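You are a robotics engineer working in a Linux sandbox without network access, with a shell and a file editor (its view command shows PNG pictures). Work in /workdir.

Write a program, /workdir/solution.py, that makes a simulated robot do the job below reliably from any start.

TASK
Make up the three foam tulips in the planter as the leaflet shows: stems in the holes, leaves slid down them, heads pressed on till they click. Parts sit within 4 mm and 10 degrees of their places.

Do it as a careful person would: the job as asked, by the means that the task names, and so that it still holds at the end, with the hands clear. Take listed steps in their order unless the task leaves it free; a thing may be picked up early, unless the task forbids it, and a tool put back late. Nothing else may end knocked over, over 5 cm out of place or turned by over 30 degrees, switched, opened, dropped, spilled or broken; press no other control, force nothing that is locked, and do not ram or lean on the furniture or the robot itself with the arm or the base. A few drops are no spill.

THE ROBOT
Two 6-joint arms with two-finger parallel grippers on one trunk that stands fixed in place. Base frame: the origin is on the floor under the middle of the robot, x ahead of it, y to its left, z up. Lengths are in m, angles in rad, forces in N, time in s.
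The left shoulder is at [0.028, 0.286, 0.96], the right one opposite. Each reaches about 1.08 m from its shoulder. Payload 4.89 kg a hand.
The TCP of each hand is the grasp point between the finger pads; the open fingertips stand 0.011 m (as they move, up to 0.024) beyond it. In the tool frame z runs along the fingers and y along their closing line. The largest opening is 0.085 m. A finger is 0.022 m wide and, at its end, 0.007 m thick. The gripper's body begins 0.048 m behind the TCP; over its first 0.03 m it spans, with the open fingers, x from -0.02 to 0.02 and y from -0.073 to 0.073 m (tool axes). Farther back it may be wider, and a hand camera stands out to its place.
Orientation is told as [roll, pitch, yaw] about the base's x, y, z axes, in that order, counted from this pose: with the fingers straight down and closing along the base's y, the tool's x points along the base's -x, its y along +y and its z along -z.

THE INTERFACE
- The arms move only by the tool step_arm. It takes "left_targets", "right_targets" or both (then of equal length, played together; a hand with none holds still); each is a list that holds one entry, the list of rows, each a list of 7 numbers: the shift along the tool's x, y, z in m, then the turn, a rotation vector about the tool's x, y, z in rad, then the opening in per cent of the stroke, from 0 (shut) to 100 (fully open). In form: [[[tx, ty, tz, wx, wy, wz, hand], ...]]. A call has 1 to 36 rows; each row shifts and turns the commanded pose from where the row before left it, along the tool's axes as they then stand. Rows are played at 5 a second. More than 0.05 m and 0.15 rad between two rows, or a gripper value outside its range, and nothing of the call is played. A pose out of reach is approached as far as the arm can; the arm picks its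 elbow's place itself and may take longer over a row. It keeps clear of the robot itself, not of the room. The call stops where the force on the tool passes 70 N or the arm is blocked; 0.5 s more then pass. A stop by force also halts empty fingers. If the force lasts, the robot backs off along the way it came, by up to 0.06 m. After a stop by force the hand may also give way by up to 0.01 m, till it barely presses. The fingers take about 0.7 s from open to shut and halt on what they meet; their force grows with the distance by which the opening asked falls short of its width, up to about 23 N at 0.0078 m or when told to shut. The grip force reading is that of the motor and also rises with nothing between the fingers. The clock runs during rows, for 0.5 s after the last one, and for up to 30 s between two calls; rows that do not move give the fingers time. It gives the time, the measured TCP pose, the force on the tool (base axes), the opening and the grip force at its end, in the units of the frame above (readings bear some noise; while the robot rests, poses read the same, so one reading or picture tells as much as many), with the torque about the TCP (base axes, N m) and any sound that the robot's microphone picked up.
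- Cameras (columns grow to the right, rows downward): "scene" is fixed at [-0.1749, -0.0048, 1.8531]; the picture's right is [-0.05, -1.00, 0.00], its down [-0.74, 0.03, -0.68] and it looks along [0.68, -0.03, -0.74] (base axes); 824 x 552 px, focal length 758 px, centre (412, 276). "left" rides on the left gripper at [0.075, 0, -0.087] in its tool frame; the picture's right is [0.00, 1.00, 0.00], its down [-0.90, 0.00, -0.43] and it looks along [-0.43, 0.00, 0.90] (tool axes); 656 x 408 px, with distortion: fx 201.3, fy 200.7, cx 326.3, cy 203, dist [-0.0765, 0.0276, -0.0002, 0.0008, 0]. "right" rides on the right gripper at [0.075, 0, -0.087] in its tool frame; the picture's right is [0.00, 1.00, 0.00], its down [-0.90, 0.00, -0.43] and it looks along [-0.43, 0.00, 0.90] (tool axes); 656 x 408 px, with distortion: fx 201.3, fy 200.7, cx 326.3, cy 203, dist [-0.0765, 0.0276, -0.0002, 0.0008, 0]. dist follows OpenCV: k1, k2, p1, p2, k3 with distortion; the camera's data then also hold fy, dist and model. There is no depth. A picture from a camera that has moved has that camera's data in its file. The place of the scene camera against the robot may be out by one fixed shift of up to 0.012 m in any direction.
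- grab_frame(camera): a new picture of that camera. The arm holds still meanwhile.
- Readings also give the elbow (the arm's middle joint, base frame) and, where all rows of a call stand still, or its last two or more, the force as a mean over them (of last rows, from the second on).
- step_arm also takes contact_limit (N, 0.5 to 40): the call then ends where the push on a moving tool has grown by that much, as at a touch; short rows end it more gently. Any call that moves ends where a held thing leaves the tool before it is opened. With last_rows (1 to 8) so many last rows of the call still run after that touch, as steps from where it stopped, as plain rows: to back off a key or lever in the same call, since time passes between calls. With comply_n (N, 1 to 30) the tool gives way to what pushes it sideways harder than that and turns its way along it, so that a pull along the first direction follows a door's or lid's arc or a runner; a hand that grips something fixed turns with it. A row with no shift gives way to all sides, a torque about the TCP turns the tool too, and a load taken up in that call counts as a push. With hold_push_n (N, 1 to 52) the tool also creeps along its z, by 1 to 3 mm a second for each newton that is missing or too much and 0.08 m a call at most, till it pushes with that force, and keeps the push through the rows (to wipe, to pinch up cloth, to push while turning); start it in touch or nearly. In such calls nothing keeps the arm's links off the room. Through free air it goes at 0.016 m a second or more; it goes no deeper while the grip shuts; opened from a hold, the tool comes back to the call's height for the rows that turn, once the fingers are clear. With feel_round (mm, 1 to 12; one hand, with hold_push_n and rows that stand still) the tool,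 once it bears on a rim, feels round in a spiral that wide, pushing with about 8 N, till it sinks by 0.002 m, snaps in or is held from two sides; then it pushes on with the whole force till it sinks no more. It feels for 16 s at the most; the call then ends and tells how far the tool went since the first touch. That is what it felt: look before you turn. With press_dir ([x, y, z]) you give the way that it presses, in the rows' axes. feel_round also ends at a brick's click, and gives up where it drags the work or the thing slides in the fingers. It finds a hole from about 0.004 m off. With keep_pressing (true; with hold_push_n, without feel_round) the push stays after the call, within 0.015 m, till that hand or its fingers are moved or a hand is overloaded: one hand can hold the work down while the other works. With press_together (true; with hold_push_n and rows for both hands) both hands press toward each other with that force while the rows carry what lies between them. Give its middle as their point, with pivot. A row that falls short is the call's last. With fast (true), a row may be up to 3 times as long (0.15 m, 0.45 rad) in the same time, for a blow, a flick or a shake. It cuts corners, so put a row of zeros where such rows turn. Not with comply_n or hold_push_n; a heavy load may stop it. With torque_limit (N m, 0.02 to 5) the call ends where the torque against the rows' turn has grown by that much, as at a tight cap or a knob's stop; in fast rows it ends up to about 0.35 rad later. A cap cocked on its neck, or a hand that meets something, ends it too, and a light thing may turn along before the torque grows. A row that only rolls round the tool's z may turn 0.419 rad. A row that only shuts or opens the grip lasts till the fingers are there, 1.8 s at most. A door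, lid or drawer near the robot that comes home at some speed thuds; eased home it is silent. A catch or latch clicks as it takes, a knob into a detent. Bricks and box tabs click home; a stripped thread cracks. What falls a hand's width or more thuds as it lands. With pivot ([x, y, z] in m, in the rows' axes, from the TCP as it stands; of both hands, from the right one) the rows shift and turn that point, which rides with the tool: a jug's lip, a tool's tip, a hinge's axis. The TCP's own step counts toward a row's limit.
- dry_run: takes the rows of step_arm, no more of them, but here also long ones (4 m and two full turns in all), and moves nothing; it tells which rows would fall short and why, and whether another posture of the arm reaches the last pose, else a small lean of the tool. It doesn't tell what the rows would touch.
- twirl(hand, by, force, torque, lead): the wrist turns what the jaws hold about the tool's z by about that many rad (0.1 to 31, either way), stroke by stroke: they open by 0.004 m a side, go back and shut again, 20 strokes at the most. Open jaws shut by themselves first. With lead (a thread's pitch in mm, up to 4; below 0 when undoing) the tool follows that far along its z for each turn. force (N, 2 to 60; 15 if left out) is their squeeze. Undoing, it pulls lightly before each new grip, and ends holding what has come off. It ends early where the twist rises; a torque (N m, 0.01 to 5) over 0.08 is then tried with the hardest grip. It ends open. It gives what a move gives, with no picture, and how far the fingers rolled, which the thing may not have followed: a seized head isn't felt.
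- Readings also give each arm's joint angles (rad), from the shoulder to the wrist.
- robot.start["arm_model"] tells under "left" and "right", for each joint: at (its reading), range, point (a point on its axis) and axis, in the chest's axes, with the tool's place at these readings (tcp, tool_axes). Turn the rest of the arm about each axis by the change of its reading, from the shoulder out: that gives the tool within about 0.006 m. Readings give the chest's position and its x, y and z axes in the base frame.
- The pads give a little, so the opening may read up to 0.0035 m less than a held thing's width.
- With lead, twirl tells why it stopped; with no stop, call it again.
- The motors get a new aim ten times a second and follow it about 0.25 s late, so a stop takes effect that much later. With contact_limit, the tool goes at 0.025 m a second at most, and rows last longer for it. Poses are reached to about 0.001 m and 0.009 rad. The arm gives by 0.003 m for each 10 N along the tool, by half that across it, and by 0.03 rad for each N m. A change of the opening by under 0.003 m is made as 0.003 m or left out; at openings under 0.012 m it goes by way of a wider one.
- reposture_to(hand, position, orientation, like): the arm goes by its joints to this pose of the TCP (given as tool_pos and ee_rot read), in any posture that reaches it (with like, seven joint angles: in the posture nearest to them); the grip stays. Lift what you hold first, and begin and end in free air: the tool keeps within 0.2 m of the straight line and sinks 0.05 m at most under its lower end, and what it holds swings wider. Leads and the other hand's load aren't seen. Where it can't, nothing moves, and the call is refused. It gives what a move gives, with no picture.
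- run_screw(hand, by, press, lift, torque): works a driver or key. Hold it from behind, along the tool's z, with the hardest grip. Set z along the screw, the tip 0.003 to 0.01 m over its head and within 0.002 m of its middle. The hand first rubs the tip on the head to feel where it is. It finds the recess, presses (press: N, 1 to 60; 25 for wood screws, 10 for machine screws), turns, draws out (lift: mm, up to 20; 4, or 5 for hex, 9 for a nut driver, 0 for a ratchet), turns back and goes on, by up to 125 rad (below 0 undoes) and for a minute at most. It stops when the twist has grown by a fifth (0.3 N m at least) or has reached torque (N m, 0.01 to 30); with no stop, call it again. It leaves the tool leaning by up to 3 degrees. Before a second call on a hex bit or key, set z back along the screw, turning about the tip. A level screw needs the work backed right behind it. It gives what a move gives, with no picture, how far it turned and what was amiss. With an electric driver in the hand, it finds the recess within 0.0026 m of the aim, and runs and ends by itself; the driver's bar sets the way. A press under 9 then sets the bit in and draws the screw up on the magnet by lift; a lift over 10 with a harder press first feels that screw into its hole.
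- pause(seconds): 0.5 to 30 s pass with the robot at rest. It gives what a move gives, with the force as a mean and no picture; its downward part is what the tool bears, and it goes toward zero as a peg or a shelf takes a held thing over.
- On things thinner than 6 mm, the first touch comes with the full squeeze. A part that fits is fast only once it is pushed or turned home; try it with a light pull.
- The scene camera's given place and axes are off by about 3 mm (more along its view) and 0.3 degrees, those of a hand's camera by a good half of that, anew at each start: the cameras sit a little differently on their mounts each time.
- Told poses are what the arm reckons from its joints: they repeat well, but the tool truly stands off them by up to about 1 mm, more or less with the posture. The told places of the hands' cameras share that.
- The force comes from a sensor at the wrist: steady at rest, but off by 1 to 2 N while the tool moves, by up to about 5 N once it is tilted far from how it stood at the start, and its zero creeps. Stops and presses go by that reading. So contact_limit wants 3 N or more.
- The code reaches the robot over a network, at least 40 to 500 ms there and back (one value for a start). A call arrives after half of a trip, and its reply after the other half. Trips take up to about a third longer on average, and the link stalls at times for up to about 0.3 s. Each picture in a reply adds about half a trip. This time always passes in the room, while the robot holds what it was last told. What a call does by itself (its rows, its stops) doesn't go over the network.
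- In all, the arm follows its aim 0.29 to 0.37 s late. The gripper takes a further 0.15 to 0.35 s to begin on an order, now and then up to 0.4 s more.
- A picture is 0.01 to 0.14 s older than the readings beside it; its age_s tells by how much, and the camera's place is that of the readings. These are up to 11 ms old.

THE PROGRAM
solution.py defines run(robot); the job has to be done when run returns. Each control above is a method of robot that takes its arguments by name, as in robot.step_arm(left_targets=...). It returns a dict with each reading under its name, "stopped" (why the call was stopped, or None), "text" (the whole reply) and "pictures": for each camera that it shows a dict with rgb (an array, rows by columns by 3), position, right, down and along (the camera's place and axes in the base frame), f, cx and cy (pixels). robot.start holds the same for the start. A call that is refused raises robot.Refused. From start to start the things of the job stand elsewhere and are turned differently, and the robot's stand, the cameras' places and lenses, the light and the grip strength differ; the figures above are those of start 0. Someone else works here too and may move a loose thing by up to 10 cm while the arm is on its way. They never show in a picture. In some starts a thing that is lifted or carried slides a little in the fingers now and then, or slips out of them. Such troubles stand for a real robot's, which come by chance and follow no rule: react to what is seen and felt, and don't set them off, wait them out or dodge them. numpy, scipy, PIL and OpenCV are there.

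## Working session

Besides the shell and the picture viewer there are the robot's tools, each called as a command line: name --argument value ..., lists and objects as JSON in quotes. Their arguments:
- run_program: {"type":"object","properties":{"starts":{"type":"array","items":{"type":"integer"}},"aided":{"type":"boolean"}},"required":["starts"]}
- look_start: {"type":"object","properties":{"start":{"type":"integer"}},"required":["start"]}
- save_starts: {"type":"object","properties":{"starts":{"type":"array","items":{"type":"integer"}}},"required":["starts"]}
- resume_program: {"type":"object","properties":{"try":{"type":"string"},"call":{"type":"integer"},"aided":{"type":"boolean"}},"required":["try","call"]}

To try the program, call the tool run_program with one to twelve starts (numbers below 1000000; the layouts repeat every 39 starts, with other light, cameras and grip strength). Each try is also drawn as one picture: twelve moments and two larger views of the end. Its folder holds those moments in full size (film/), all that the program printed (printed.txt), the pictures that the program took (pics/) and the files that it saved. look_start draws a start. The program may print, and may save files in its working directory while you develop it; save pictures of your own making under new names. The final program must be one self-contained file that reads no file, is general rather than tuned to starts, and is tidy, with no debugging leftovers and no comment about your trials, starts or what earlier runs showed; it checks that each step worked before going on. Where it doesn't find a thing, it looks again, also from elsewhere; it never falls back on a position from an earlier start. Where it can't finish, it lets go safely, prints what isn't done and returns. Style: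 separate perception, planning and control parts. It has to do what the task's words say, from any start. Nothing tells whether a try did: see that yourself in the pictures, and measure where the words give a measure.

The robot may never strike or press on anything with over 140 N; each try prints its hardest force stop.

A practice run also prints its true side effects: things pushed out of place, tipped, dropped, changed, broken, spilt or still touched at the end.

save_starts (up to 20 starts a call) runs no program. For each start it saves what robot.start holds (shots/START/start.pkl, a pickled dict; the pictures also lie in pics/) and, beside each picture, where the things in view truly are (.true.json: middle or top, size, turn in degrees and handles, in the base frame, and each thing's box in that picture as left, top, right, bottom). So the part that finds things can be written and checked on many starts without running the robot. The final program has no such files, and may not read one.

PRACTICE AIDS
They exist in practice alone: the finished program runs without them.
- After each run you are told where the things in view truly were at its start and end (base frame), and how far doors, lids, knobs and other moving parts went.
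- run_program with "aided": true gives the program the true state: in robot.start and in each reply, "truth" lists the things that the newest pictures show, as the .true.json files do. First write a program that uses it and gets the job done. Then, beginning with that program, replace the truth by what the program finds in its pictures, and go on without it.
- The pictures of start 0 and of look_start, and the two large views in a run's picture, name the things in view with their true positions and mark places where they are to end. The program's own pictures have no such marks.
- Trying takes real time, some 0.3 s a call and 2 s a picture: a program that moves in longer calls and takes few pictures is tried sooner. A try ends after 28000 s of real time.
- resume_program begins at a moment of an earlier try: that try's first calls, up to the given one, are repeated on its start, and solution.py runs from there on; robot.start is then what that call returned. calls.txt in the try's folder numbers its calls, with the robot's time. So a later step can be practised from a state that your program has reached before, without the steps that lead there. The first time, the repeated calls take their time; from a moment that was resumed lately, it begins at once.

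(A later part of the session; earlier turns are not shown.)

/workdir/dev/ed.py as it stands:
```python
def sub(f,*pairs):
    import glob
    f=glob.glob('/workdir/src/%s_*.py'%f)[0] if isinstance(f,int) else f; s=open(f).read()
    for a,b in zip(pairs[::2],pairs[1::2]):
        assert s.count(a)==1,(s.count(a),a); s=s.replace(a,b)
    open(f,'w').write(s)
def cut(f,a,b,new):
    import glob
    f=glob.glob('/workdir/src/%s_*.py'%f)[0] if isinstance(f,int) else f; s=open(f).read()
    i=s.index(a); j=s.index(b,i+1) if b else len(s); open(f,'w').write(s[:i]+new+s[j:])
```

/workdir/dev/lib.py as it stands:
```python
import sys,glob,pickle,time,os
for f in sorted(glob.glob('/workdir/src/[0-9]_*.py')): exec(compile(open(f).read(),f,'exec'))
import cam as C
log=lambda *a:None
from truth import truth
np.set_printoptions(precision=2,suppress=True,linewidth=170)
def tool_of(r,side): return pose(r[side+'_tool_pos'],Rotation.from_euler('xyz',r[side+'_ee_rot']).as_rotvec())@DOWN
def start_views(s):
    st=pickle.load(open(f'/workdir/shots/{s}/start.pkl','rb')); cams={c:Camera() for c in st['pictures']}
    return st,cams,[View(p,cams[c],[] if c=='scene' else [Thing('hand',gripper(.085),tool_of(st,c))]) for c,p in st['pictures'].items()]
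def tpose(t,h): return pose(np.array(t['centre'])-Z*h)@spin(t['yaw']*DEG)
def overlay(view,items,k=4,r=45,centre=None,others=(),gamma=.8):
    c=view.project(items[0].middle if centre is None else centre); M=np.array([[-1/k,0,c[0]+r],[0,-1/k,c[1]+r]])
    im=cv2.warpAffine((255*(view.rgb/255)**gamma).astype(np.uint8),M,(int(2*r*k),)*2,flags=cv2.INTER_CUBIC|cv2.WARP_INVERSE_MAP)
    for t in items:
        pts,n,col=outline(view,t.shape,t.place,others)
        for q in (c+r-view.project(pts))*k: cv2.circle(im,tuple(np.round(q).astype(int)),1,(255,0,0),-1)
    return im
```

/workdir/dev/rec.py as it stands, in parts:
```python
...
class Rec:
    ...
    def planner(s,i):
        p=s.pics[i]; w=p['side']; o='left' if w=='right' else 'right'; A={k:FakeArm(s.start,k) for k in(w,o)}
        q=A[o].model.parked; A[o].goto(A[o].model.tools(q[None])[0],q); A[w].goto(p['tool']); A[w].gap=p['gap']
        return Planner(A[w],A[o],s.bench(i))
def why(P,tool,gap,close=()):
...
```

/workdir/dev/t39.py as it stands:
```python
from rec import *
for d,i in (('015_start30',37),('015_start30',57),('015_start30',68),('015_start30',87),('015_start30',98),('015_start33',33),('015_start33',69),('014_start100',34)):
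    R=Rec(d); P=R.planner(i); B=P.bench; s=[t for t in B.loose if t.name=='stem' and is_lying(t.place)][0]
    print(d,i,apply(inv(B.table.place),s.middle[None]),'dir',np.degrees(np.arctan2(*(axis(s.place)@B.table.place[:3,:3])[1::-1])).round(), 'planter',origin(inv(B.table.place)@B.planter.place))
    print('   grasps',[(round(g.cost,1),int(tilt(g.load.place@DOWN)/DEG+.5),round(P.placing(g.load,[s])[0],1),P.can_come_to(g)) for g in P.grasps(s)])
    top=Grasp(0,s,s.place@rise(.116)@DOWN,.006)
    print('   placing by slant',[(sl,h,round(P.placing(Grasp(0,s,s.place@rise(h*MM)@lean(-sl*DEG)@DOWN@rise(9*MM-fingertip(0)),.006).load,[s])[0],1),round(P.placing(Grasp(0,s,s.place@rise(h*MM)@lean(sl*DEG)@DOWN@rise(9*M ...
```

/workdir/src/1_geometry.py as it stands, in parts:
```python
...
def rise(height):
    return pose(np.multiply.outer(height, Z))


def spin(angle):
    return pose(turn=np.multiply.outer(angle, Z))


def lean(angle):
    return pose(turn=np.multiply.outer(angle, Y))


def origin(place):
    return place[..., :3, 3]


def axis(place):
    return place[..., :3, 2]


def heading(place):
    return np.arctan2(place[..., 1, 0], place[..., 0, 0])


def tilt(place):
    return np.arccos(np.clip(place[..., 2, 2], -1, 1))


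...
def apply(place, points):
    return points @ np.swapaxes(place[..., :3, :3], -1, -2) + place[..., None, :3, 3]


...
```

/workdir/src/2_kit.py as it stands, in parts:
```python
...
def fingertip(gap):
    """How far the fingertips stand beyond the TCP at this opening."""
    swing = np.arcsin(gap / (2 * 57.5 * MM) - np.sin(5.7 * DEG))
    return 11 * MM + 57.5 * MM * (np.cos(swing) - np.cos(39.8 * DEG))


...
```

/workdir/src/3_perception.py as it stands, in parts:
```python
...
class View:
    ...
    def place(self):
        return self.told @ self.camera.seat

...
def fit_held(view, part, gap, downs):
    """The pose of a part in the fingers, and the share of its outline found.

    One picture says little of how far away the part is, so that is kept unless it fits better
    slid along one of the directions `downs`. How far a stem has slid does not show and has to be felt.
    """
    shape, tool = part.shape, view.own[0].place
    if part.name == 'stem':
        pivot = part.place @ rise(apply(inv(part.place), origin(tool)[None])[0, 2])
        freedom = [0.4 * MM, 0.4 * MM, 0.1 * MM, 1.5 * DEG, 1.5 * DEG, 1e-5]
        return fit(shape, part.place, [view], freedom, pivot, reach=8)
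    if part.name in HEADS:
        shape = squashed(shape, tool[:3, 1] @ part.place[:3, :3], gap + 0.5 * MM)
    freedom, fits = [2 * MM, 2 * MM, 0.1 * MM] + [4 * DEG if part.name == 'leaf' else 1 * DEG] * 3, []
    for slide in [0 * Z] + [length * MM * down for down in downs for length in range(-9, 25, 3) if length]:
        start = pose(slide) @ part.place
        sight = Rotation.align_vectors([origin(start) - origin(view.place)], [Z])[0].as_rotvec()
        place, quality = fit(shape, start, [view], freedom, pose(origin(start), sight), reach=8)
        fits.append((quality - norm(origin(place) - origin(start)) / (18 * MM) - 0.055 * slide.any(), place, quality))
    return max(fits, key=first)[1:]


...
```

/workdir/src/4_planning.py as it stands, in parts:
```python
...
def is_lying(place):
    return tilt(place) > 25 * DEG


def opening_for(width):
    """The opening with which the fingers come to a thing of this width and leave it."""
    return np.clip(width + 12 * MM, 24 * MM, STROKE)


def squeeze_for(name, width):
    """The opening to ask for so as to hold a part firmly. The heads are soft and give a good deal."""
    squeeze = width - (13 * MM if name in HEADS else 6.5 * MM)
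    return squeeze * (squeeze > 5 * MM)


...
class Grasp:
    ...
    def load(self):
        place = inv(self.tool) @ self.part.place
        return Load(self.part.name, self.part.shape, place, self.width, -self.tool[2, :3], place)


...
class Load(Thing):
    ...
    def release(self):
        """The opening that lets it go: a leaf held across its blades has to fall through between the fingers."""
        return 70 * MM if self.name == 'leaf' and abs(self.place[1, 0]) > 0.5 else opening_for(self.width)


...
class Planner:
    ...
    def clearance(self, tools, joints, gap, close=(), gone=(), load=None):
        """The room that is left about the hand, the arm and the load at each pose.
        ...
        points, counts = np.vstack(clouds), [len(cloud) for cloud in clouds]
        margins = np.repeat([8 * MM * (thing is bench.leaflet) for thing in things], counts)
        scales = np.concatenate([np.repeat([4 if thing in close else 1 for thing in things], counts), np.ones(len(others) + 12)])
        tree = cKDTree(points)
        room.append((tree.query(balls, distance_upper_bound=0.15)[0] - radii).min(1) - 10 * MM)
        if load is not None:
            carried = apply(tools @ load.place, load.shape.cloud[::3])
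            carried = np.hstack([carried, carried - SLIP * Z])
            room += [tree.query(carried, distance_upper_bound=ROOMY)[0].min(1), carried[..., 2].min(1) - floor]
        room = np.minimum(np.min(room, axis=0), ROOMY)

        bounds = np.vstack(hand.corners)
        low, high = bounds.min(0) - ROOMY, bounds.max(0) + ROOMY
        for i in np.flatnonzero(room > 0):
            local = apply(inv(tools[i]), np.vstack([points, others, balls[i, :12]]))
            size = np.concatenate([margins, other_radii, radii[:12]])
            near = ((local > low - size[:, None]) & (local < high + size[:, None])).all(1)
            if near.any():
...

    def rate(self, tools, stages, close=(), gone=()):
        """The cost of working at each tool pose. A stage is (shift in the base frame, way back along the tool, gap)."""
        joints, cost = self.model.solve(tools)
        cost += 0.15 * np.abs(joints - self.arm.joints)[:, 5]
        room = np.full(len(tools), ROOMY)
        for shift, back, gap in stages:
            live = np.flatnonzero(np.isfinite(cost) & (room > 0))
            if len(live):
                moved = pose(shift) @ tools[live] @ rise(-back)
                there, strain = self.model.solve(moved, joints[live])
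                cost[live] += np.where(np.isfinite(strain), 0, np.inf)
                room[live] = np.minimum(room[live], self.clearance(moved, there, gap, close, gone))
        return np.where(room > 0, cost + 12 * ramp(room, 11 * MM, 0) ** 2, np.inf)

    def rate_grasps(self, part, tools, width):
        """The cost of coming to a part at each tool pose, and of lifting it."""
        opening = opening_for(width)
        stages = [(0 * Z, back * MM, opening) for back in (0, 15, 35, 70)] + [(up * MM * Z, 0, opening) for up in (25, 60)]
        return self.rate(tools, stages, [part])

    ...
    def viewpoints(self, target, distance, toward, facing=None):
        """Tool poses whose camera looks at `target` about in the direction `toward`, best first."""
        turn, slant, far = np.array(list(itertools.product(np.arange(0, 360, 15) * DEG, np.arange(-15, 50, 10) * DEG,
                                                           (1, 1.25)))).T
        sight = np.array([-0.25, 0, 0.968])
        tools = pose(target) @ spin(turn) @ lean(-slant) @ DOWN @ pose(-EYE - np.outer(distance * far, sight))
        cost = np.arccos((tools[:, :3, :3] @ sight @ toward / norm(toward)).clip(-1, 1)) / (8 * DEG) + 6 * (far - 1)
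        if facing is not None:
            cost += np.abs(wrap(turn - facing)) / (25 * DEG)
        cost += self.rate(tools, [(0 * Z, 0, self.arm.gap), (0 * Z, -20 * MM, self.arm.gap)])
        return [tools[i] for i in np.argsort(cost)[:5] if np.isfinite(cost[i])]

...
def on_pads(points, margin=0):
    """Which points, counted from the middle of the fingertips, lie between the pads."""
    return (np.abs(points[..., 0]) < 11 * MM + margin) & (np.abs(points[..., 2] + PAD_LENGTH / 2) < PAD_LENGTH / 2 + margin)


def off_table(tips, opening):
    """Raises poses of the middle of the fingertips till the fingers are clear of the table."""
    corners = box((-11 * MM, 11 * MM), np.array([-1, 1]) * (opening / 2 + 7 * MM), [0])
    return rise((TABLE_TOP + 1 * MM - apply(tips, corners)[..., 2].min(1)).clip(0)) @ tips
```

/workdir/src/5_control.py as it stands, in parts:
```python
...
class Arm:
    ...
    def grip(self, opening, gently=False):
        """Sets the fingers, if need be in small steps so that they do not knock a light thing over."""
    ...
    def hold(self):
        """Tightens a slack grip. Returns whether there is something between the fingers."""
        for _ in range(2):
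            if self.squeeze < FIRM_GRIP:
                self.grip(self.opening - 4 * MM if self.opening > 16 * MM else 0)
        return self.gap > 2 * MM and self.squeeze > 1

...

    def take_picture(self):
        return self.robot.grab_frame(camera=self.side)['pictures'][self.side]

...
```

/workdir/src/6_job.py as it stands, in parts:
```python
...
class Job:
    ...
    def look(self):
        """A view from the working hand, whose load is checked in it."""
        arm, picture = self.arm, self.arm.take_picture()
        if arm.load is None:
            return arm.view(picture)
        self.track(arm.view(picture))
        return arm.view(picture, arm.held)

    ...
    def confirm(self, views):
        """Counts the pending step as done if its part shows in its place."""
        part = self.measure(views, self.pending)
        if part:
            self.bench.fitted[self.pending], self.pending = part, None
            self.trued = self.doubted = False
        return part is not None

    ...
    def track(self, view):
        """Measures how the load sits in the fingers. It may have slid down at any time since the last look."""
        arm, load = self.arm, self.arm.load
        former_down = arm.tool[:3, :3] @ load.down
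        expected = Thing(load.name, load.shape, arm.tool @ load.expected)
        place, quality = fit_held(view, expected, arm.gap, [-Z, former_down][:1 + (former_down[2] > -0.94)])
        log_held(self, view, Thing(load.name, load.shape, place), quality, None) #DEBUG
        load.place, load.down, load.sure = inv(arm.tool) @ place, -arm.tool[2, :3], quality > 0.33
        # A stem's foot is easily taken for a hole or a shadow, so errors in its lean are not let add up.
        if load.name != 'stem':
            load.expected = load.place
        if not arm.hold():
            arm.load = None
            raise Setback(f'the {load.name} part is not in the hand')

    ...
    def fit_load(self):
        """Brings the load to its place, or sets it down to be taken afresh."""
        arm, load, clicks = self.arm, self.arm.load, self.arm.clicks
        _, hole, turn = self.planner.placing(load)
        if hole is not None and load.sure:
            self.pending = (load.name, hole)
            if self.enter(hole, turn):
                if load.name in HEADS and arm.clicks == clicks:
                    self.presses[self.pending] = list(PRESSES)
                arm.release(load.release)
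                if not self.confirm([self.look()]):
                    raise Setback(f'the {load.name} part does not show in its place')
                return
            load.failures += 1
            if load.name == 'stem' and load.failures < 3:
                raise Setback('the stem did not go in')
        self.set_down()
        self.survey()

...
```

```bash
cd /workdir && grep -v '    mv' runs/015_start26/log.txt | grep -v -E 'cand (leaf|stem)|stock' | awk '/SETBACK/{f=1} f' | cut -c1-140 | head -70; grep -h -E 'cand (pink|white|yellow)|refit' runs/01[1-5]_*/log.txt | grep -oE '<(pink|white|yellow) e.*t(([5-9][0-9])|(1[0-9][0-9]))\.[0-9]/[0-9.]*' | awk '{print $NF}' | tr '\n' ' '
```

```text
129 p36 SETBACK the leaf part does not show in its place
141 p41 planter q 0.81
150 p45   planter 0.83 [0.5 -0.6 -0.0] 0.06
150 p45 planter <planter e[-0.3 -0.2 0.2] t0.0/0.0 y0.3>
150 p45   measure ('leaf', 0) 0.05 [0.1 0.5 0.5 0.3] <leaf e[28.1 -40.7 1.6] t1.1/0.0 y-87.3> off 2.18 -86.57
150 p45   cand yellow 0.60 0.82 <yellow e[1.3 -0.3 -0.7] t0.5/0.0>
150 p45   cand pink 0.60 0.65 <pink e[1.2 -0.6 -1.0] t1.0/0.0>
150 p45   cand white 0.60 0.66 <white e[1.4 -0.3 -0.1] t0.6/0.0>
150 p45 PICK <leaf e[1.0 -1.3 -0.2] t0.2/0.0 y1.2> 2.13 slant 30.00 w 19.00
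153 p46   refit 0.61 1.00 <leaf e[3.4 1.7 -1.2] t1.6/5.0 y3.5>
156 p46 SETBACK something is in the way of the leaf part
168 p51 planter q 0.86
177 p55   planter 0.82 [-0.2 -0.3 -0.0] 0.01
177 p55 planter <planter e[-0.1 0.1 0.2] t0.0/0.0 y0.4>
177 p55   measure ('leaf', 0) 0.15 [0.1 0.7 0.7 0.8] <leaf e[25.2 -16.2 -1.9] t0.2/0.0 y-81.1> off 2.62 -80.51
177 p55   cand yellow 0.60 0.76 <yellow e[1.4 -0.1 -1.0] t1.0/0.0>
177 p55   cand pink 0.60 0.73 <pink e[1.0 -0.2 -0.5] t1.0/0.0>
177 p55   cand white 0.60 0.71 <white e[1.5 -0.6 -0.2] t0.9/0.0>
177 p55 PICK <leaf e[0.9 1.7 -1.7] t87.5/87.0> 17.75 slant 121.47 w 54.73
180 p56   refit 0.79 0.91 <leaf e[2.4 -0.2 -1.5] t87.3/87.0>
186 p57   held 0.60 None 56.40 <leaf e[5.0 -0.6 -2.5] t86.4/87.0> d [-0.5 0.8 -1.3]
189 p57 SET DOWN <leaf e[-90.0 40.3 -75.7] t86.5/87.0> -0.00
202 p62 planter q 0.86
211 p66   planter 0.80 [-0.1 -0.4 -0.0] -0.10
211 p66 planter <planter e[-0.2 0.0 0.2] t0.0/0.0 y0.5>
211 p66   cand yellow 0.60 0.80 <yellow e[1.3 -0.2 -1.1] t0.8/0.0>
211 p66   cand pink 0.60 0.71 <pink e[1.3 -0.4 -1.0] t0.5/0.0>
211 p66   cand white 0.60 0.66 <white e[1.3 -0.3 -0.7] t0.8/0.0>
211 p66 PICK <leaf e[-0.5 0.3 -0.6] t83.2/87.0> 5.32 slant 60.00 w 19.00
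214 p67   refit 0.00 0.00 <leaf e[65.4 50.4 -0.6] t83.2/87.0>
214 p67 SETBACK the leaf part is no longer where it was
226 p72 planter q 0.81
235 p76   planter 0.79 [0.3 -0.4 -0.0] 0.07
235 p76 planter <planter e[-0.0 -0.1 0.2] t0.0/0.0 y0.3>
235 p76   cand yellow 0.60 0.82 <yellow e[1.4 -0.3 -0.6] t0.5/0.0>
235 p76   cand pink 0.60 0.70 <pink e[1.4 -0.6 -0.9] t0.9/0.0>
235 p76   cand white 0.60 0.65 <white e[1.8 -0.6 0.1] t0.8/0.0>
235 p76 PICK <leaf e[0.3 0.2 -0.4] t86.6/87.0> 3.42 slant 40.00 w 19.00
238 p77   refit 0.90 1.00 <leaf e[0.8 0.0 -0.3] t86.7/87.0>
244 p78   held 0.86 None 23.20 <leaf e[1.2 0.3 -1.0] t86.7/87.0> d [0.8 0.8 0.0]
246 p79   held 0.71 None 23.20 <leaf e[0.6 0.0 -0.1] t0.8/1.0 y-1.8> d [1.0 -0.2 -1.4]
246 p79   planter 0.85 [0.1 -0.4 -0.0] 0.14
246 p79   stem 0.69 <stem e[0.6 -0.8 0.2] t0.6/0.0>
248 p80   held 0.77 None 23.20 <leaf e[0.6 -1.1 -0.4] t0.7/1.0 y-1.6> d [0.2 -0.0 -0.2]
248 p80   planter 0.82 [-0.0 -0.4 -0.0] 0.07
248 p80   stem 0.78 <stem e[0.8 -0.8 0.2] t0.5/0.0>
250 p80   ENTER 0.00 10.54
251 p80   HOME 27.14 False
254 p81   measure ('leaf', 0) 0.67 [1.0] <leaf e[0.8 0.2 0.8] t0.4/0.0 y-1.3> off 0.48 3.40
254 p81 SETBACK no leaf part is to be seen
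266 p86 planter q 0.83
275 p90   planter 0.80 [0.0 -0.2 -0.0] 0.08
275 p90 planter <planter e[-0.0 0.1 0.2] t0.0/0.0 y0.3>
275 p90   cand yellow 0.60 0.77 <yellow e[1.2 0.0 -1.3] t1.1/0.0>
275 p90   cand pink 0.60 0.72 <pink e[1.1 -0.2 -0.9] t0.5/0.0>
275 p90   cand white 0.60 0.70 <white e[1.4 -0.6 -0.1] t0.6/0.0>
275 p90 SETBACK no leaf part is to be seen
286 p95 planter q 0.86
295 p99   planter 0.81 [-0.3 -0.2 -0.0] -0.03
295 p99 planter <planter e[-0.0 0.1 0.2] t0.0/0.0 y0.4>
295 p99   cand yellow 0.60 0.79 <yellow e[1.3 -0.1 -1.0] t0.8/0.0>
295 p99   cand pink 0.60 0.69 <pink e[1.3 -0.3 -0.8] t0.5/0.0>
295 p99   cand white 0.60 0.66 <white e[1.2 -0.3 -0.7] t0.8/0.0>
295 p99 SETBACK no leaf part is to be seen
306 p104 planter q 0.81
315 p108   planter 0.78 [0.2 -0.3 -0.0] 0.04
315 p108 planter <planter e[-0.1 0.0 0.2] t0.0/0.0 y0.4>
315 p108   cand yellow 0.60 0.82 <yellow e[1.3 -0.2 -0.8] t0.2/0.0>
315 p108   cand pink 0.60 0.70 <pink e[1.3 -0.4 -1.0] t0.7/0.0>
315 p108   cand white 0.60 0.64 <white e[1.5 -0.5 -0.2] t0.8/0.0>
t97.8/97.0 t97.2/97.0 t97.0/97.0 t96.5/97.0 t99.8/98.0 t99.9/98.0 t98.7/98.0 t98.5/98.0 t98.3/97.0 t100.2/98.0 t98.4/97.0 t98.1/97.0 t99.1/98.0 t99.7/97.0 t99.7/97.0 t99.9/98.0 t97.1/97.0 t97.1/97.0 t96.5/97.0 t96.6/97.0 t98.7/97.0 t98.9/97.0 t98.9/97.0 t99.1/97.0 t99.3/97.0 t99.3/97.0 t98.9/97.0 t99.1/97.0 t98.4/97.0 t98.8/97.0 t97.6/97.0 t97.8/97.0 t97.7/97.0 t97.6/97.0 t98.5/97.0 t98.5/97.0 t95.3/97.0 t99.4/97.0 t99.4/97.0 t96.3/98.0 t96.0/98.0 t96.4/97.0 t96.3/97.0 t97.0/97.0 t97.2/97.0 t98.0/98.0 t99.7/98.0 t99.8/98.0 t98.8/98.0 t99.7/98.0 t99.8/98.0 t99.4/98.0 t99.7/98.0 t109.1/180.0 t62.0/180.0 t125.9/180.0 t83.7/180.0 t51.2/180.0 t50.0/180.0 t97.9/180.0 t142.5/180.0 t59.9/180.0 t126.7/180.0 t80.1/180.0 t134.4/180.0 t59.7/180.0 t54.8/180.0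 t132.8/180.0 t177.7/180.0 t128.3/180.0 t177.8/180.0 t136.3/180.0 t120.8/180.0 t112.2/180.0 t71.6/180.0 t178.6/180.0 t65.2/180.0 t179.1/180.0 t87.3/180.0 t147.2/180.0 t71.2/180.0 t137.8/180.0 t67.0/180.0 t54.4/180.0 t71.0/180.0 t138.2/180.0 t66.3/180.0 t124.3/180.0 t141.5/180.0 t178.0/180.0 t131.5/180.0 t68.2/180.0 t85.6/180.0 t84.4/180.0 t61.1/180.0 t56.0/180.0 t64.8/180.0 t56.9/180.0 t98.4/180.0 t138.3/180.0 t179.1/180.0 t179.1/180.0 t121.5/180.0 t51.8/180.0 t171.9/180.0 t129.1/180.0 t63.2/180.0 t179.6/180.0 t63.5/180.0 t53.5/180.0 t52.7/180.0 t173.1/180.0 t179.2/180.0 t107.3/180.0 t111.7/180.0 t66.0/180.0 t128.1/180.0 t179.6/180.0 t52.0/180.0 t97.6/180.0 t128.1/180.0 t62.9/180.0 t123.4/180.0 t78.7/180.0 t61.5/180.0 t57.3/180.0 t111.0/180.0 t178.5/180.0 t126.6/180.0 t78.4/180.0 t128.1/180.0 t130.5/180.0 t176.6/180.0 t140.0/180.0 t60.2/180.0 t178.9/180.0 t177.6/180.0 t179.3/180.0 t62.0/180.0 t113.5/180.0 t73.0/180.0 t113.1/180.0 t129.9/180.0 t52.2/180.0 t50.6/180.0 t50.4/180.0 t177.3/180.0 t178.6/180.0 t178.0/180.0 t50.4/180.0 t139.7/180.0 t69.6/180.0 t174.7/180.0 t53.8/180.0 t178.4/180.0 t123.0/180.0 t57.0/180.0 t174.9/180.0 t144.3/180.0 t57.2/180.0 t123.4/180.0 t55.2/180.0 t142.7/180.0 t177.4/180.0 t126.8/180.0 t111.1/180.0 t60.2/180.0 t119.9/180.0 t140.9/180.0 t65.5/180.0 t128.0/180.0 t64.4/180.0 t178.5/180.0 t58.6/180.0 t140.2/180.0 t98.6/98.0 t101.1/98.0 t100.3/98.0 t99.3/97.0 t99.5/97.0 t98.3/98.0 t98.3/98.0 t86.1/84.0 t86.3/84.0 t98.2/98.0 t98.2/97.0 t98.2/97.0 t98.5/98.0 t92.2/97.0 t92.3/97.0 t100.0/97.0 t100.3/97.0 t99.4/98.0 t98.8/98.0 t99.1/98.0 t99.2/98.0 t99.2/98.0 t96.8/98.0 t96.6/98.0 t98.9/97.0 t99.0/97.0 t97.7/97.0 t97.9/97.0 
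```

```bash
cd /workdir && grep -v '    mv' runs/015_start26/log.txt | grep -v -E 'cand (pink|yellow|white)|stock|planter' | awk '$1>=100' | cut -c1-120 | grep -E 'cand|SETBACK|PICK|SET DOWN|measure|HOME' | head -60; tail -3 runs/015_start26/printed.txt
```

```text
106 p30   HOME 27.58 False
109 p31   measure ('leaf', 1) 0.81 [1.0] <leaf e[0.6 0.1 0.6] t0.3/0.0 y0.6> off 0.48 1.19
109 p31 PICK <leaf e[0.5 -0.2 -0.4] t0.3/0.0 y-0.5> 0.52 slant 0.00 w 19.00
126 p35   HOME 28.44 False
129 p36   measure ('leaf', 0) 0.15 [0.5] <leaf e[31.1 -39.6 1.5] t0.2/0.0 y14.7> off 0.96 15.25
129 p36 SETBACK the leaf part does not show in its place
150 p45   measure ('leaf', 0) 0.05 [0.1 0.5 0.5 0.3] <leaf e[28.1 -40.7 1.6] t1.1/0.0 y-87.3> off 2.18 -86.57
150 p45   cand leaf 0.60 0.85 <leaf e[1.0 -1.3 -0.2] t0.2/0.0 y1.2>
150 p45 PICK <leaf e[1.0 -1.3 -0.2] t0.2/0.0 y1.2> 2.13 slant 30.00 w 19.00
156 p46 SETBACK something is in the way of the leaf part
177 p55   measure ('leaf', 0) 0.15 [0.1 0.7 0.7 0.8] <leaf e[25.2 -16.2 -1.9] t0.2/0.0 y-81.1> off 2.62 -80.51
177 p55   cand leaf 0.50 0.71 <leaf e[0.9 1.7 -1.7] t87.5/87.0>
177 p55 PICK <leaf e[0.9 1.7 -1.7] t87.5/87.0> 17.75 slant 121.47 w 54.73
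189 p57 SET DOWN <leaf e[-90.0 40.3 -75.7] t86.5/87.0> -0.00
211 p66   cand leaf 0.60 0.61 <leaf e[-0.5 0.3 -0.6] t83.2/87.0>
211 p66   cand leaf 0.38 0.48 <leaf e[0.9 -0.3 -0.6] t0.0/0.0 y-0.2>
211 p66 PICK <leaf e[-0.5 0.3 -0.6] t83.2/87.0> 5.32 slant 60.00 w 19.00
214 p67 SETBACK the leaf part is no longer where it was
235 p76   cand leaf 0.60 0.77 <leaf e[0.3 0.2 -0.4] t86.6/87.0>
235 p76 PICK <leaf e[0.3 0.2 -0.4] t86.6/87.0> 3.42 slant 40.00 w 19.00
251 p80   HOME 27.14 False
254 p81   measure ('leaf', 0) 0.67 [1.0] <leaf e[0.8 0.2 0.8] t0.4/0.0 y-1.3> off 0.48 3.40
254 p81 SETBACK no leaf part is to be seen
275 p90 SETBACK no leaf part is to be seen
295 p99 SETBACK no leaf part is to be seen
315 p108 SETBACK no leaf part is to be seen
335 p117   cand leaf 0.38 0.49 <leaf e[1.3 0.0 0.2] t0.3/0.0 y0.4>
335 p117 PICK <leaf e[1.3 0.0 0.2] t0.3/0.0 y0.4> 9.56 slant 40.26 w 62.20
350 p119 SET DOWN <leaf e[-190.2 363.9 -55.9] t0.4/0.0 y66.1> -0.00
372 p128   cand leaf 0.60 0.80 <leaf e[1.1 -0.5 0.3] t0.4/0.0 y0.4>
372 p128 PICK <leaf e[1.1 -0.5 0.3] t0.4/0.0 y0.4> 1.37 slant 15.00 w 19.00
389 p132   HOME 27.66 False
392 p133   measure ('leaf', 2) 0.77 [1.0] <leaf e[-1.4 0.6 2.6] t0.6/0.0 y-4.0> off 2.09 -0.39
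399 p136   measure ('leaf', 1) 0.79 [1.0 1.0 1.0] <leaf e[0.9 -0.7 0.1] t0.8/0.0 y-0.7> off 1.48 1.90
399 p136   measure ('leaf', 0) 0.83 [1.0 1.0 1.0] <leaf e[1.1 0.3 0.3] t0.9/0.0 y0.2> off 1.02 4.80
399 p136   measure ('leaf', 2) 0.83 [1.0 1.0 1.0] <leaf e[0.7 -0.0 0.8] t0.8/0.0 y-0.3> off 2.22 3.29
399 p136 PICK <pink e[1.2 -0.2 -0.8] t0.5/0.0> 0.02 slant 0.00 w 34.50
415 p140   HOME 14.44 True
418 p141   measure ('pink', 0) 0.71 [1.0] <pink e[1.3 0.2 -0.8] t0.5/1.0> off 1.26 -0.00
421 p142   measure ('pink', 0) 0.73 [1.0] <pink e[0.8 0.3 -0.8] t0.8/1.0> off 1.76 -0.00
428 p142 PICK <white e[1.1 -0.3 -0.7] t1.1/0.0> 0.20 slant 0.00 w 34.50
446 p146   HOME 14.42 True
449 p147   measure ('white', 2) 0.52 [1.0] <white e[1.6 -0.9 -0.8] t1.7/1.0> off 3.81 -0.01
452 p148   measure ('white', 2) 0.55 [1.0] <white e[1.6 -0.5 -0.8] t1.7/1.0> off 3.65 -0.01
458 p148 PICK <yellow e[1.3 -0.1 -1.0] t0.8/0.0> 0.08 slant 0.00 w 34.50
479 p153   HOME 13.58 True
482 p154   measure ('yellow', 1) 0.67 [1.0] <yellow e[1.1 -0.6 -0.9] t2.5/3.0> off 6.52 0.03
485 p155   measure ('yellow', 1) 0.71 [1.0] <yellow e[1.0 -0.2 -0.9] t2.5/3.0> off 6.26 0.03
498 p158   measure ('leaf', 1) 0.73 [0.9 1.0 0.9] <leaf e[0.9 0.1 0.1] t0.9/0.0 y-0.2> off 1.63 3.31
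498 p158   measure ('leaf', 0) 0.68 [1.0 0.5] <leaf e[0.1 0.3 -0.4] t0.9/0.0 y0.3> off 1.73 4.78
498 p158   measure ('leaf', 2) 0.60 [1.0 0.6] <leaf e[1.4 -0.6 0.7] t0.6/0.0 y-1.2> off 1.64 1.30
498 p158   measure ('pink', 0) 0.80 [1.0 1.0 1.0] <pink e[1.3 -0.3 -0.0] t1.2/1.0> off 2.63 -0.00
498 p158   measure ('white', 2) 0.79 [1.0 1.0 1.0] <white e[1.3 -0.7 -0.1] t0.5/1.0> off 1.18 0.00
498 p158   measure ('yellow', 1) 0.77 [1.0 1.0 1.0] <yellow e[0.6 -0.6 -0.4] t0.1/1.0> off 0.65 0.00
Setback: no leaf part is to be seen
Setback: no leaf part is to be seen
The three tulips are made up.
```

```bash
cd /workdir && grep -v '    mv' runs/015_start26/log.txt | awk '$1>=109 && $1<=129' | cut -c1-130; cd dev; cat > t41.py <<'E'
from rec import *
for d in sorted(glob.glob('/workdir/runs/01[1-5]_*')):
    R=Rec(os.path.basename(d)); out=[]
    for i,p in enumerate(R.pics):
        if p.get('name')=='leaf' and 'held' in p and R.pics[min(i+1,len(R.pics)-1)].get('name')!='leaf' and tilt(p['held'])<.3:
            L=inv(p['held'])@p['tool']; tip=origin(L@rise(fingertip(p['gap'])))
            out.append('%d:tip%.0f g%.1f s%d'%(i,tip[2]*1e3,p['gap']*1e3,tilt(L@DOWN)/DEG))
    o=[x for x in out if int(x.split('tip')[1].split()[0])>12]
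    if o: print(os.path.basename(d),o,len(out))
print(out)
E
python t41.py
```

```text
109 p31   measure ('leaf', 1) 0.81 [1.0] <leaf e[0.6 0.1 0.6] t0.3/0.0 y0.6> off 0.48 1.19
109 p31 PICK <leaf e[0.5 -0.2 -0.4] t0.3/0.0 y-0.5> 0.52 slant 0.00 w 19.00
111 p32   refit 0.79 0.97 <leaf e[0.3 0.1 -0.3] t0.1/0.0 y-0.6>
117 p33   held 0.70 None 15.60 <leaf e[-0.2 -0.6 -2.6] t8.9/10.0 y-0.4> d [-4.8 2.6 -14.8]
119 p34   held 0.75 None 15.60 <leaf e[-0.4 0.7 -1.9] t0.4/3.0 y-2.3> d [0.4 0.8 0.2]
119 p34   planter 0.79 [0.2 0.8 -0.0] -0.20
119 p34   stem 0.69 <stem e[0.3 0.3 0.2] t1.2/1.0>
121 p35   held 0.75 None 15.60 <leaf e[-0.5 0.7 -2.1] t0.2/3.0 y-2.1> d [0.1 0.1 0.1]
121 p35   planter 0.79 [0.3 0.5 -0.0] -0.21
121 p35   stem 0.74 <stem e[0.5 0.2 0.2] t1.4/1.0>
125 p35   ENTER 0.00 10.72
126 p35   HOME 28.44 False
129 p36   measure ('leaf', 0) 0.15 [0.5] <leaf e[31.1 -39.6 1.5] t0.2/0.0 y14.7> off 0.96 15.25
129 p36 SETBACK the leaf part does not show in its place
011_start8 ['35:tip14 g15.5 s1'] 3
012_start0 ['33:tip63 g63.5 s0', '46:tip15 g18.5 s16', '49:tip62 g63.5 s0'] 5
012_start24 ['35:tip14 g16.3 s1'] 3
012_start3 ['35:tip14 g16.4 s2', '40:tip14 g18.5 s1'] 3
012_start6 ['39:tip62 g63.6 s0', '52:tip18 g18.4 s28'] 4
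013_start14 ['30:tip13 g15.9 s0', '35:tip34 g15.9 s8', '53:tip29 g16.5 s0'] 4
013_start20 ['40:tip28 g18.7 s0', '43:tip64 g63.5 s0', '56:tip20 g16.4 s0', '59:tip63 g51.1 s19', '70:tip50 g46.8 s20', '83:tip28 g18.7 s14'] 6
013_start21 ['30:tip13 g18.3 s0', '33:tip66 g55.4 s0', '46:tip30 g17.9 s15', '49:tip52 g51.1 s39', '61:tip52 g51.1 s44'] 6
013_start29 ['30:tip15 g18.4 s3', '33:tip69 g14.4 s4', '44:tip58 g14.0 s1', '55:tip47 g13.6 s5', '66:tip52 g18.0 s2', '79:tip14 g18.4 s16'] 7
013_start39 ['35:tip64 g63.6 s1', '47:tip23 g12.8 s15', '60:tip14 g18.8 s25'] 4
013_start9 ['35:tip27 g18.9 s2', '38:tip62 g55.5 s0', '49:tip62 g55.9 s0', '60:tip68 g64.0 s0'] 6
014_start100 ['127:tip17 g18.4 s29', '130:tip64 g63.6 s0', '143:tip14 g18.4 s0'] 4
014_start78 ['33:tip64 g63.7 s1', '46:tip13 g16.0 s3', '51:tip15 g18.2 s0'] 4
014_start88 ['35:tip14 g18.3 s14', '40:tip14 g16.5 s0'] 3
014_start90 ['35:tip14 g18.4 s14', '40:tip14 g16.0 s1'] 3
014_start91 ['35:tip15 g18.5 s15', '40:tip13 g15.9 s1'] 3
014_start93 ['38:tip64 g63.5 s0', '51:tip15 g19.1 s28'] 4
014_start94 ['30:tip14 g18.4 s1', '35:tip14 g19.2 s24', '40:tip14 g18.4 s0'] 3
014_start95 ['35:tip14 g16.0 s0', '40:tip15 g18.5 s16'] 3
014_start96 ['38:tip64 g63.7 s0', '54:tip18 g17.5 s16'] 4
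014_start97 ['38:tip66 g63.5 s39', '51:tip16 g18.3 s16'] 4
015_start101 ['30:tip29 g16.1 s7', '59:tip14 g16.3 s1'] 3
015_start25 ['40:tip15 g18.5 s14'] 3
015_start26 ['35:tip29 g15.6 s8', '119:tip66 g63.6 s40', '132:tip13 g18.4 s14'] 5
015_start27 ['35:tip14 g18.4 s14'] 3
015_start28 ['42:tip17 g18.4 s24'] 3
015_start31 ['40:tip16 g18.4 s29'] 3
015_start32 ['30:tip14 g16.3 s1', '40:tip15 g18.9 s28'] 3
015_start33 ['98:tip15 g18.3 s14'] 3
015_start34 ['40:tip17 g18.4 s17'] 3
015_start35 ['57:tip15 g16.4 s1', '62:tip16 g18.4 s27'] 3
015_start36 ['35:tip14 g18.4 s15', '40:tip14 g15.9 s2'] 3
['30:tip8 g15.9 s1', '35:tip14 g18.4 s15', '40:tip14 g15.9 s2']
```

```bash
cd /workdir/dev && python - <<'E'
from ed import *
sub(3,"""        pivot = part.place @ rise(apply(inv(part.place), origin(tool)[None])[0, 2])
        freedom = [0.4 * MM, 0.4 * MM, 0.1 * MM, 1.5 * DEG, 1.5 * DEG, 1e-5]
""","""        grip = inv(part.place) @ tool
        pivot = part.place @ rise(grip[2, 3]) @ spin(heading(grip @ spin(np.pi / 2)) - np.pi / 2)
        freedom = [0.4 * MM, 1.2 * MM, 0.1 * MM, 1.2 * DEG, 1.5 * DEG, 1e-5]
""")
sub(4,'''        """The opening that lets it go: a leaf held across its blades has to fall through between the fingers."""
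        return 70 * MM if self.name == 'leaf' and abs(self.place[1, 0]) > 0.5 else opening_for(self.width)
''','''        """The opening that lets it go. A leaf held high up or across its blades would catch on a finger."""
        tips = inv(self.place) @ rise(fingertip(self.width))
        catches = self.name == 'leaf' and (tips[2, 3] > 19 * MM or abs(tips[0, 1]) > 0.5 or self.failures)
        return 70 * MM if catches else opening_for(self.width)
''',
"""            room += [tree.query(carried, distance_upper_bound=ROOMY)[0].min(1), carried[..., 2].min(1) - floor]
""","""            room += [tree.query(carried, distance_upper_bound=2 * ROOMY)[0].min(1) - 5 * MM,
                     carried[..., 2].min(1) - floor]
""",
"def rate(self, tools, stages, close=(), gone=()):","def rate(self, tools, stages, close=(), gone=(), load=None):",
"self.clearance(moved, there, gap, close, gone))","self.clearance(moved, there, gap, close, gone, load))",
"(0 * Z, -20 * MM, self.arm.gap)])","(0 * Z, -20 * MM, self.arm.gap)], load=self.arm.load)")
sub(5,'''    def take_picture(self):''','''    def retake(self, load):
        """Shuts the fingers, and holds a load again if it has clung to one of them."""
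        self.grip(squeeze_for(load.name, load.width))
        if self.hold():
            self.load, load.failures = load, load.failures + 1

    def take_picture(self):''')
sub(6,"""                if not self.confirm([self.look()]):
""","""                if not self.confirm([self.look()]):
                    arm.retake(load)
""","""quality > 0.33
""","""quality > (0.18 if load.name == 'stem' else 0.33)
""")
E
python t39.py
```

```text
015_start30 37 [[-0.39 -0.06  0.  ]] dir 100.0 planter [ 0.17 -0.1   0.  ]
   grasps []
   placing by slant [(30, 116, np.float64(0.0), np.float64(0.2)), (40, 116, np.float64(0.0), np.float64(0.2)), (50, 116, np.float64(0.0), np.float64(0.2)), (60, 116, np.float64(0.1), np.float64(0.3)), (80, 116, np.float64(2.4), np.float64(5.3))]
015_start30 57 [[-0.38 -0.13  0.  ]] dir 100.0 planter [ 0.17 -0.1   0.  ]
   grasps []
   placing by slant [(30, 116, np.float64(0.0), np.float64(0.2)), (40, 116, np.float64(0.0), np.float64(0.2)), (50, 116, np.float64(0.0), np.float64(0.2)), (60, 116, np.float64(0.1), np.float64(0.3)), (80, 116, np.float64(2.4), np.float64(5.3))]
015_start30 68 [[-0.38 -0.13  0.  ]] dir 100.0 planter [ 0.17 -0.1   0.  ]
   grasps []
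   placing by slant [(30, 116, np.float64(0.0), np.float64(0.2)), (40, 116, np.float64(0.0), np.float64(0.2)), (50, 116, np.float64(0.0), np.float64(0.2)), (60, 116, np.float64(0.1), np.float64(0.3)), (80, 116, np.float64(2.4), np.float64(5.3))]
015_start30 87 [[-0.31 -0.12  0.  ]] dir 102.0 planter [ 0.17 -0.1   0.  ]
   grasps []
   placing by slant [(30, 116, np.float64(0.0), np.float64(0.2)), (40, 116, np.float64(0.0), np.float64(0.1)), (50, 116, np.float64(0.0), np.float64(0.2)), (60, 116, np.float64(0.1), np.float64(0.3)), (80, 116, np.float64(2.4), np.float64(5.3))]
015_start30 98 [[-0.38 -0.13  0.  ]] dir 102.0 planter [ 0.17 -0.1   0.  ]
   grasps []
   placing by slant [(30, 116, np.float64(0.0), np.float64(0.2)), (40, 116, np.float64(0.0), np.float64(0.2)), (50, 116, np.float64(0.0), np.float64(0.2)), (60, 116, np.float64(0.1), np.float64(0.3)), (80, 116, np.float64(2.4), np.float64(5.3))]
015_start33 33 [[ 0.21 -0.07  0.  ]] dir -39.0 planter [ 0.03 -0.05  0.  ]
   grasps []
   placing by slant [(30, 116, np.float64(0.0), np.float64(0.0)), (40, 116, np.float64(0.0), np.float64(0.0)), (50, 116, np.float64(0.1), np.float64(0.1)), (60, 116, np.float64(0.1), np.float64(0.4)), (80, 116, np.float64(3.4), np.float64(2.7))]
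015_start33 69 [[ 0.02 -0.14  0.  ]] dir 132.0 planter [ 0.03 -0.05  0.  ]
   grasps []
   placing by slant [(30, 116, np.float64(0.0), np.float64(0.0)), (40, 116, np.float64(0.1), np.float64(0.0)), (50, 116, np.float64(0.1), np.float64(0.1)), (60, 116, np.float64(0.1), np.float64(0.4)), (80, 116, np.float64(2.3), np.float64(2.6))]
014_start100 34 [[ 0.12 -0.08  0.  ]] dir -122.0 planter [ 0.01 -0.05 -0.  ]
   grasps [(np.float64(11.2), 80, np.float64(3.0), True)]
   placing by slant [(30, 116, np.float64(0.0), np.float64(0.1)), (40, 116, np.float64(0.1), np.float64(0.1)), (50, 116, np.float64(0.1), np.float64(0.3)), (60, 116, np.float64(0.0), np.float64(0.4)), (80, 116, np.float64(3.2), np.float64(2.8))]
```

```bash
cd /workdir/dev && cat > t42.py <<'E'
from rec import *
for d,i in (('015_start30',37),('015_start30',87),('015_start33',33)):
    R=Rec(d); P=R.planner(i); B=P.bench; part=[t for t in B.loose if t.name=='stem' and is_lying(t.place)][0]
    print(d,i,part.middle,'axis',axis(part.place),'shoulder',P.model.points[0])
    frame=part.place; frame=frame@spin(np.arctan2(-frame[2,1],-frame[2,0]))
    for turn in (0,15,-15):
      for slant in (40,50,60,70,80):
        h=.116; tips=off_table(frame@rise(h)@spin(turn*DEG)@lean(-slant*DEG)@DOWN@rise(9*MM),opening_for(.006))
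        spine=apply(inv(tips)@frame@rise(h),np.outer(np.arange(-20,20)*MM,Z)); bite=on_pads(spine).sum()
        tool=tips@rise(-fingertip(0))
        if turn==0: print('  ',turn,slant,'bite',bite,'tilt',int(tilt(tips@DOWN)/DEG),'cost',P.rate_grasps(part,tool[None],.006),why(P,tool,.024,[part]))
E
python t42.py
```

```text
015_start30 37 [0.48 0.16 0.72] axis [0.57 0.82 0.  ] shoulder [ 0.06 -0.42  0.96]Traceback (most recent call last):
  File "/workdir/dev/t42.py", line 8, in <module>
    h=.116; tips=off_table(frame@rise(h)@spin(turn*DEG)@lean(-slant*DEG)@DOWN@rise(9*MM),opening_for(.006))
                 ~~~~~~~~~^^^^^^^^^^^^^^^^^^^^^^^^^^^^^^^^^^^^^^^^^^^^^^^^^^^^^^^^^^^^^^^^^^^^^^^^^^^^^^^^^
  File "/workdir/src/4_planning.py", line 421, in off_table
    return rise((TABLE_TOP + 1 * MM - apply(tips, corners)[..., 2].min(1)).clip(0)) @ tips
                                      ~~~~~~~~~~~~~~~~~~~~~~~~~~~~~~~~^^^
    return umr_minimum(a, axis, None, out, keepdims, initial, where)
numpy.exceptions.AxisError: axis 1 is out of bounds for array of dimension 1
```

```bash
cd /workdir/dev && sed -i 's/off_table(frame@rise(h)@spin(turn\*DEG)@lean(-slant\*DEG)@DOWN@rise(9\*MM),opening_for(.006))/off_table((frame@rise(h)@spin(turn*DEG)@lean(-slant*DEG)@DOWN@rise(9*MM))[None],opening_for(.006))[0]/' t42.py && python t42.py
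```

```text
015_start30 37 [0.48 0.16 0.72] axis [0.57 0.82 0.  ] shoulder [ 0.06 -0.42  0.96]
   0 40 bite 5 tilt 49 cost [inf] {'strain': inf, 'all': -508.5, 'floor': 1.0, 'leaf@': (np.float64(11.2), [25.0, -53.0, -16.0]), 'stem@': (np.float64(9.0), [-3.0, -3.0, 29.0]), 'trunk': -210}
   0 50 bite 5 tilt 39 cost [inf] {'strain': inf, 'all': -113.7, 'floor': 1.0, 'board_arm': 23, 'leaf_arm': -51, 'leaf@': (np.float64(6.4), [20.0, -56.0, -34.0]), 'stem@': (np.float64(9.0), [-1.0, -3.0, 29.0]), 'stem_arm': -16, 'trunk': 106}
   0 60 bite 6 tilt 29 cost [inf] {'strain': 2.1, 'all': -1.0, 'floor': 1.1, 'leaf@': (np.float64(-1.0), [13.0, -50.0, -46.0]), 'stem@': (np.float64(9.0), [9.0, 3.0, 33.0]), 'trunk': 183}
   0 70 bite 8 tilt 19 cost [inf] {'strain': 0.0, 'all': -8.7, 'floor': 1.1, 'leaf@': (np.float64(-8.7), [3.0, -47.0, -49.0]), 'stem@': (np.float64(9.0), [15.0, -3.0, 31.0]), 'trunk': 218}
   0 80 bite 14 tilt 9 cost [inf] {'strain': 0.0, 'all': -8.6, 'floor': 1.1, 'leaf@': (np.float64(-8.6), [-4.0, -47.0, -49.0]), 'stem@': (np.float64(9.0), [15.0, 3.0, 26.0]), 'trunk': 214}
015_start30 87 [0.5  0.06 0.72] axis [ 0.54  0.84 -0.  ] shoulder [ 0.06 -0.42  0.96]
   0 40 bite 1 tilt 50 cost [inf] {'strain': inf, 'all': -12.8, 'floor': 1.0, 'leaf@': (np.float64(-12.8), [-14.0, 18.0, -87.0]), 'stem@': (np.float64(9.0), [-5.0, -3.0, 31.0]), 'trunk': 131}
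   0 50 bite 0 tilt 40 cost [inf] {'strain': 1.0, 'all': -6.8, 'floor': 1.0, 'leaf@': (np.float64(-6.8), [-11.0, -9.0, -57.0]), 'stem@': (np.float64(9.0), [-8.0, 3.0, 26.0]), 'trunk': 209}
   0 60 bite 1 tilt 30 cost [inf] {'strain': 0.0, 'all': -6.2, 'floor': 1.1, 'leaf@': (np.float64(-6.2), [-6.0, -9.0, -56.0]), 'stem@': (np.float64(9.0), [1.0, -3.0, 31.0]), 'trunk': 229}
   0 70 bite 1 tilt 20 cost [inf] {'strain': 0.0, 'all': -1.2, 'floor': 1.1, 'leaf@': (np.float64(-1.2), [-17.0, -11.0, -56.0]), 'stem@': (np.float64(9.0), [-3.0, 3.0, 26.0]), 'trunk': 237}
   0 80 bite 2 tilt 10 cost [0.38] {'strain': 0.0, 'all': 9.1, 'floor': 1.1, 'leaf@': (np.float64(9.5), [-29.0, -11.0, -53.0]), 'stem@': (np.float64(9.0), [-1.0, 3.0, 25.0]), 'trunk': 224}
015_start33 33 [ 0.83 -0.28  0.72] axis [ 0.1  -1.   -0.01] shoulder [ 0.06 -0.42  0.96]
   0 40 bite 1 tilt 50 cost [inf] {'strain': 0.0, 'all': -7.7, 'floor': 1.0, 'rack@': (np.float64(-7.7), [-4.0, 24.0, -17.0]), 'yellow@': (np.float64(-0.6), [10.0, -16.0, 22.0]), 'stem@': (np.float64(9.0), [-5.0, 3.0, 30.0]), 'trunk': 245}
   0 50 bite 2 tilt 40 cost [inf] {'strain': 0.0, 'all': -6.9, 'floor': 1.0, 'rack@': (np.float64(-6.9), [-4.0, 26.0, -11.0]), 'yellow@': (np.float64(0.5), [12.0, -16.0, 19.0]), 'stem@': (np.float64(9.0), [-2.0, 3.0, 31.0]), 'trunk': 264}
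   0 60 bite 2 tilt 30 cost [inf] {'strain': 0.0, 'all': -5.6, 'floor': 1.1, 'rack@': (np.float64(-5.6), [-8.0, 26.0, -10.0]), 'yellow@': (np.float64(1.4), [12.0, -11.0, 17.0]), 'stem@': (np.float64(9.0), [1.0, 3.0, 30.0]), 'trunk': 279}
   0 70 bite 2 tilt 20 cost [inf] {'strain': 0.0, 'all': -2.3, 'floor': 1.1, 'rack@': (np.float64(-2.3), [-9.0, 29.0, -8.0]), 'yellow@': (np.float64(1.5), [14.0, -17.0, 3.0]), 'stem@': (np.float64(9.0), [4.0, 3.0, 29.0]), 'trunk': 288}
   0 80 bite 4 tilt 10 cost [inf] {'strain': 0.0, 'all': -0.7, 'floor': 1.1, 'rack@': (np.float64(-0.7), [-13.0, 29.0, -7.0]), 'yellow@': (np.float64(-0.6), [18.0, -16.0, -20.0]), 'stem@': (np.float64(9.0), [14.0, -3.0, 28.0]), 'trunk': 290}
```

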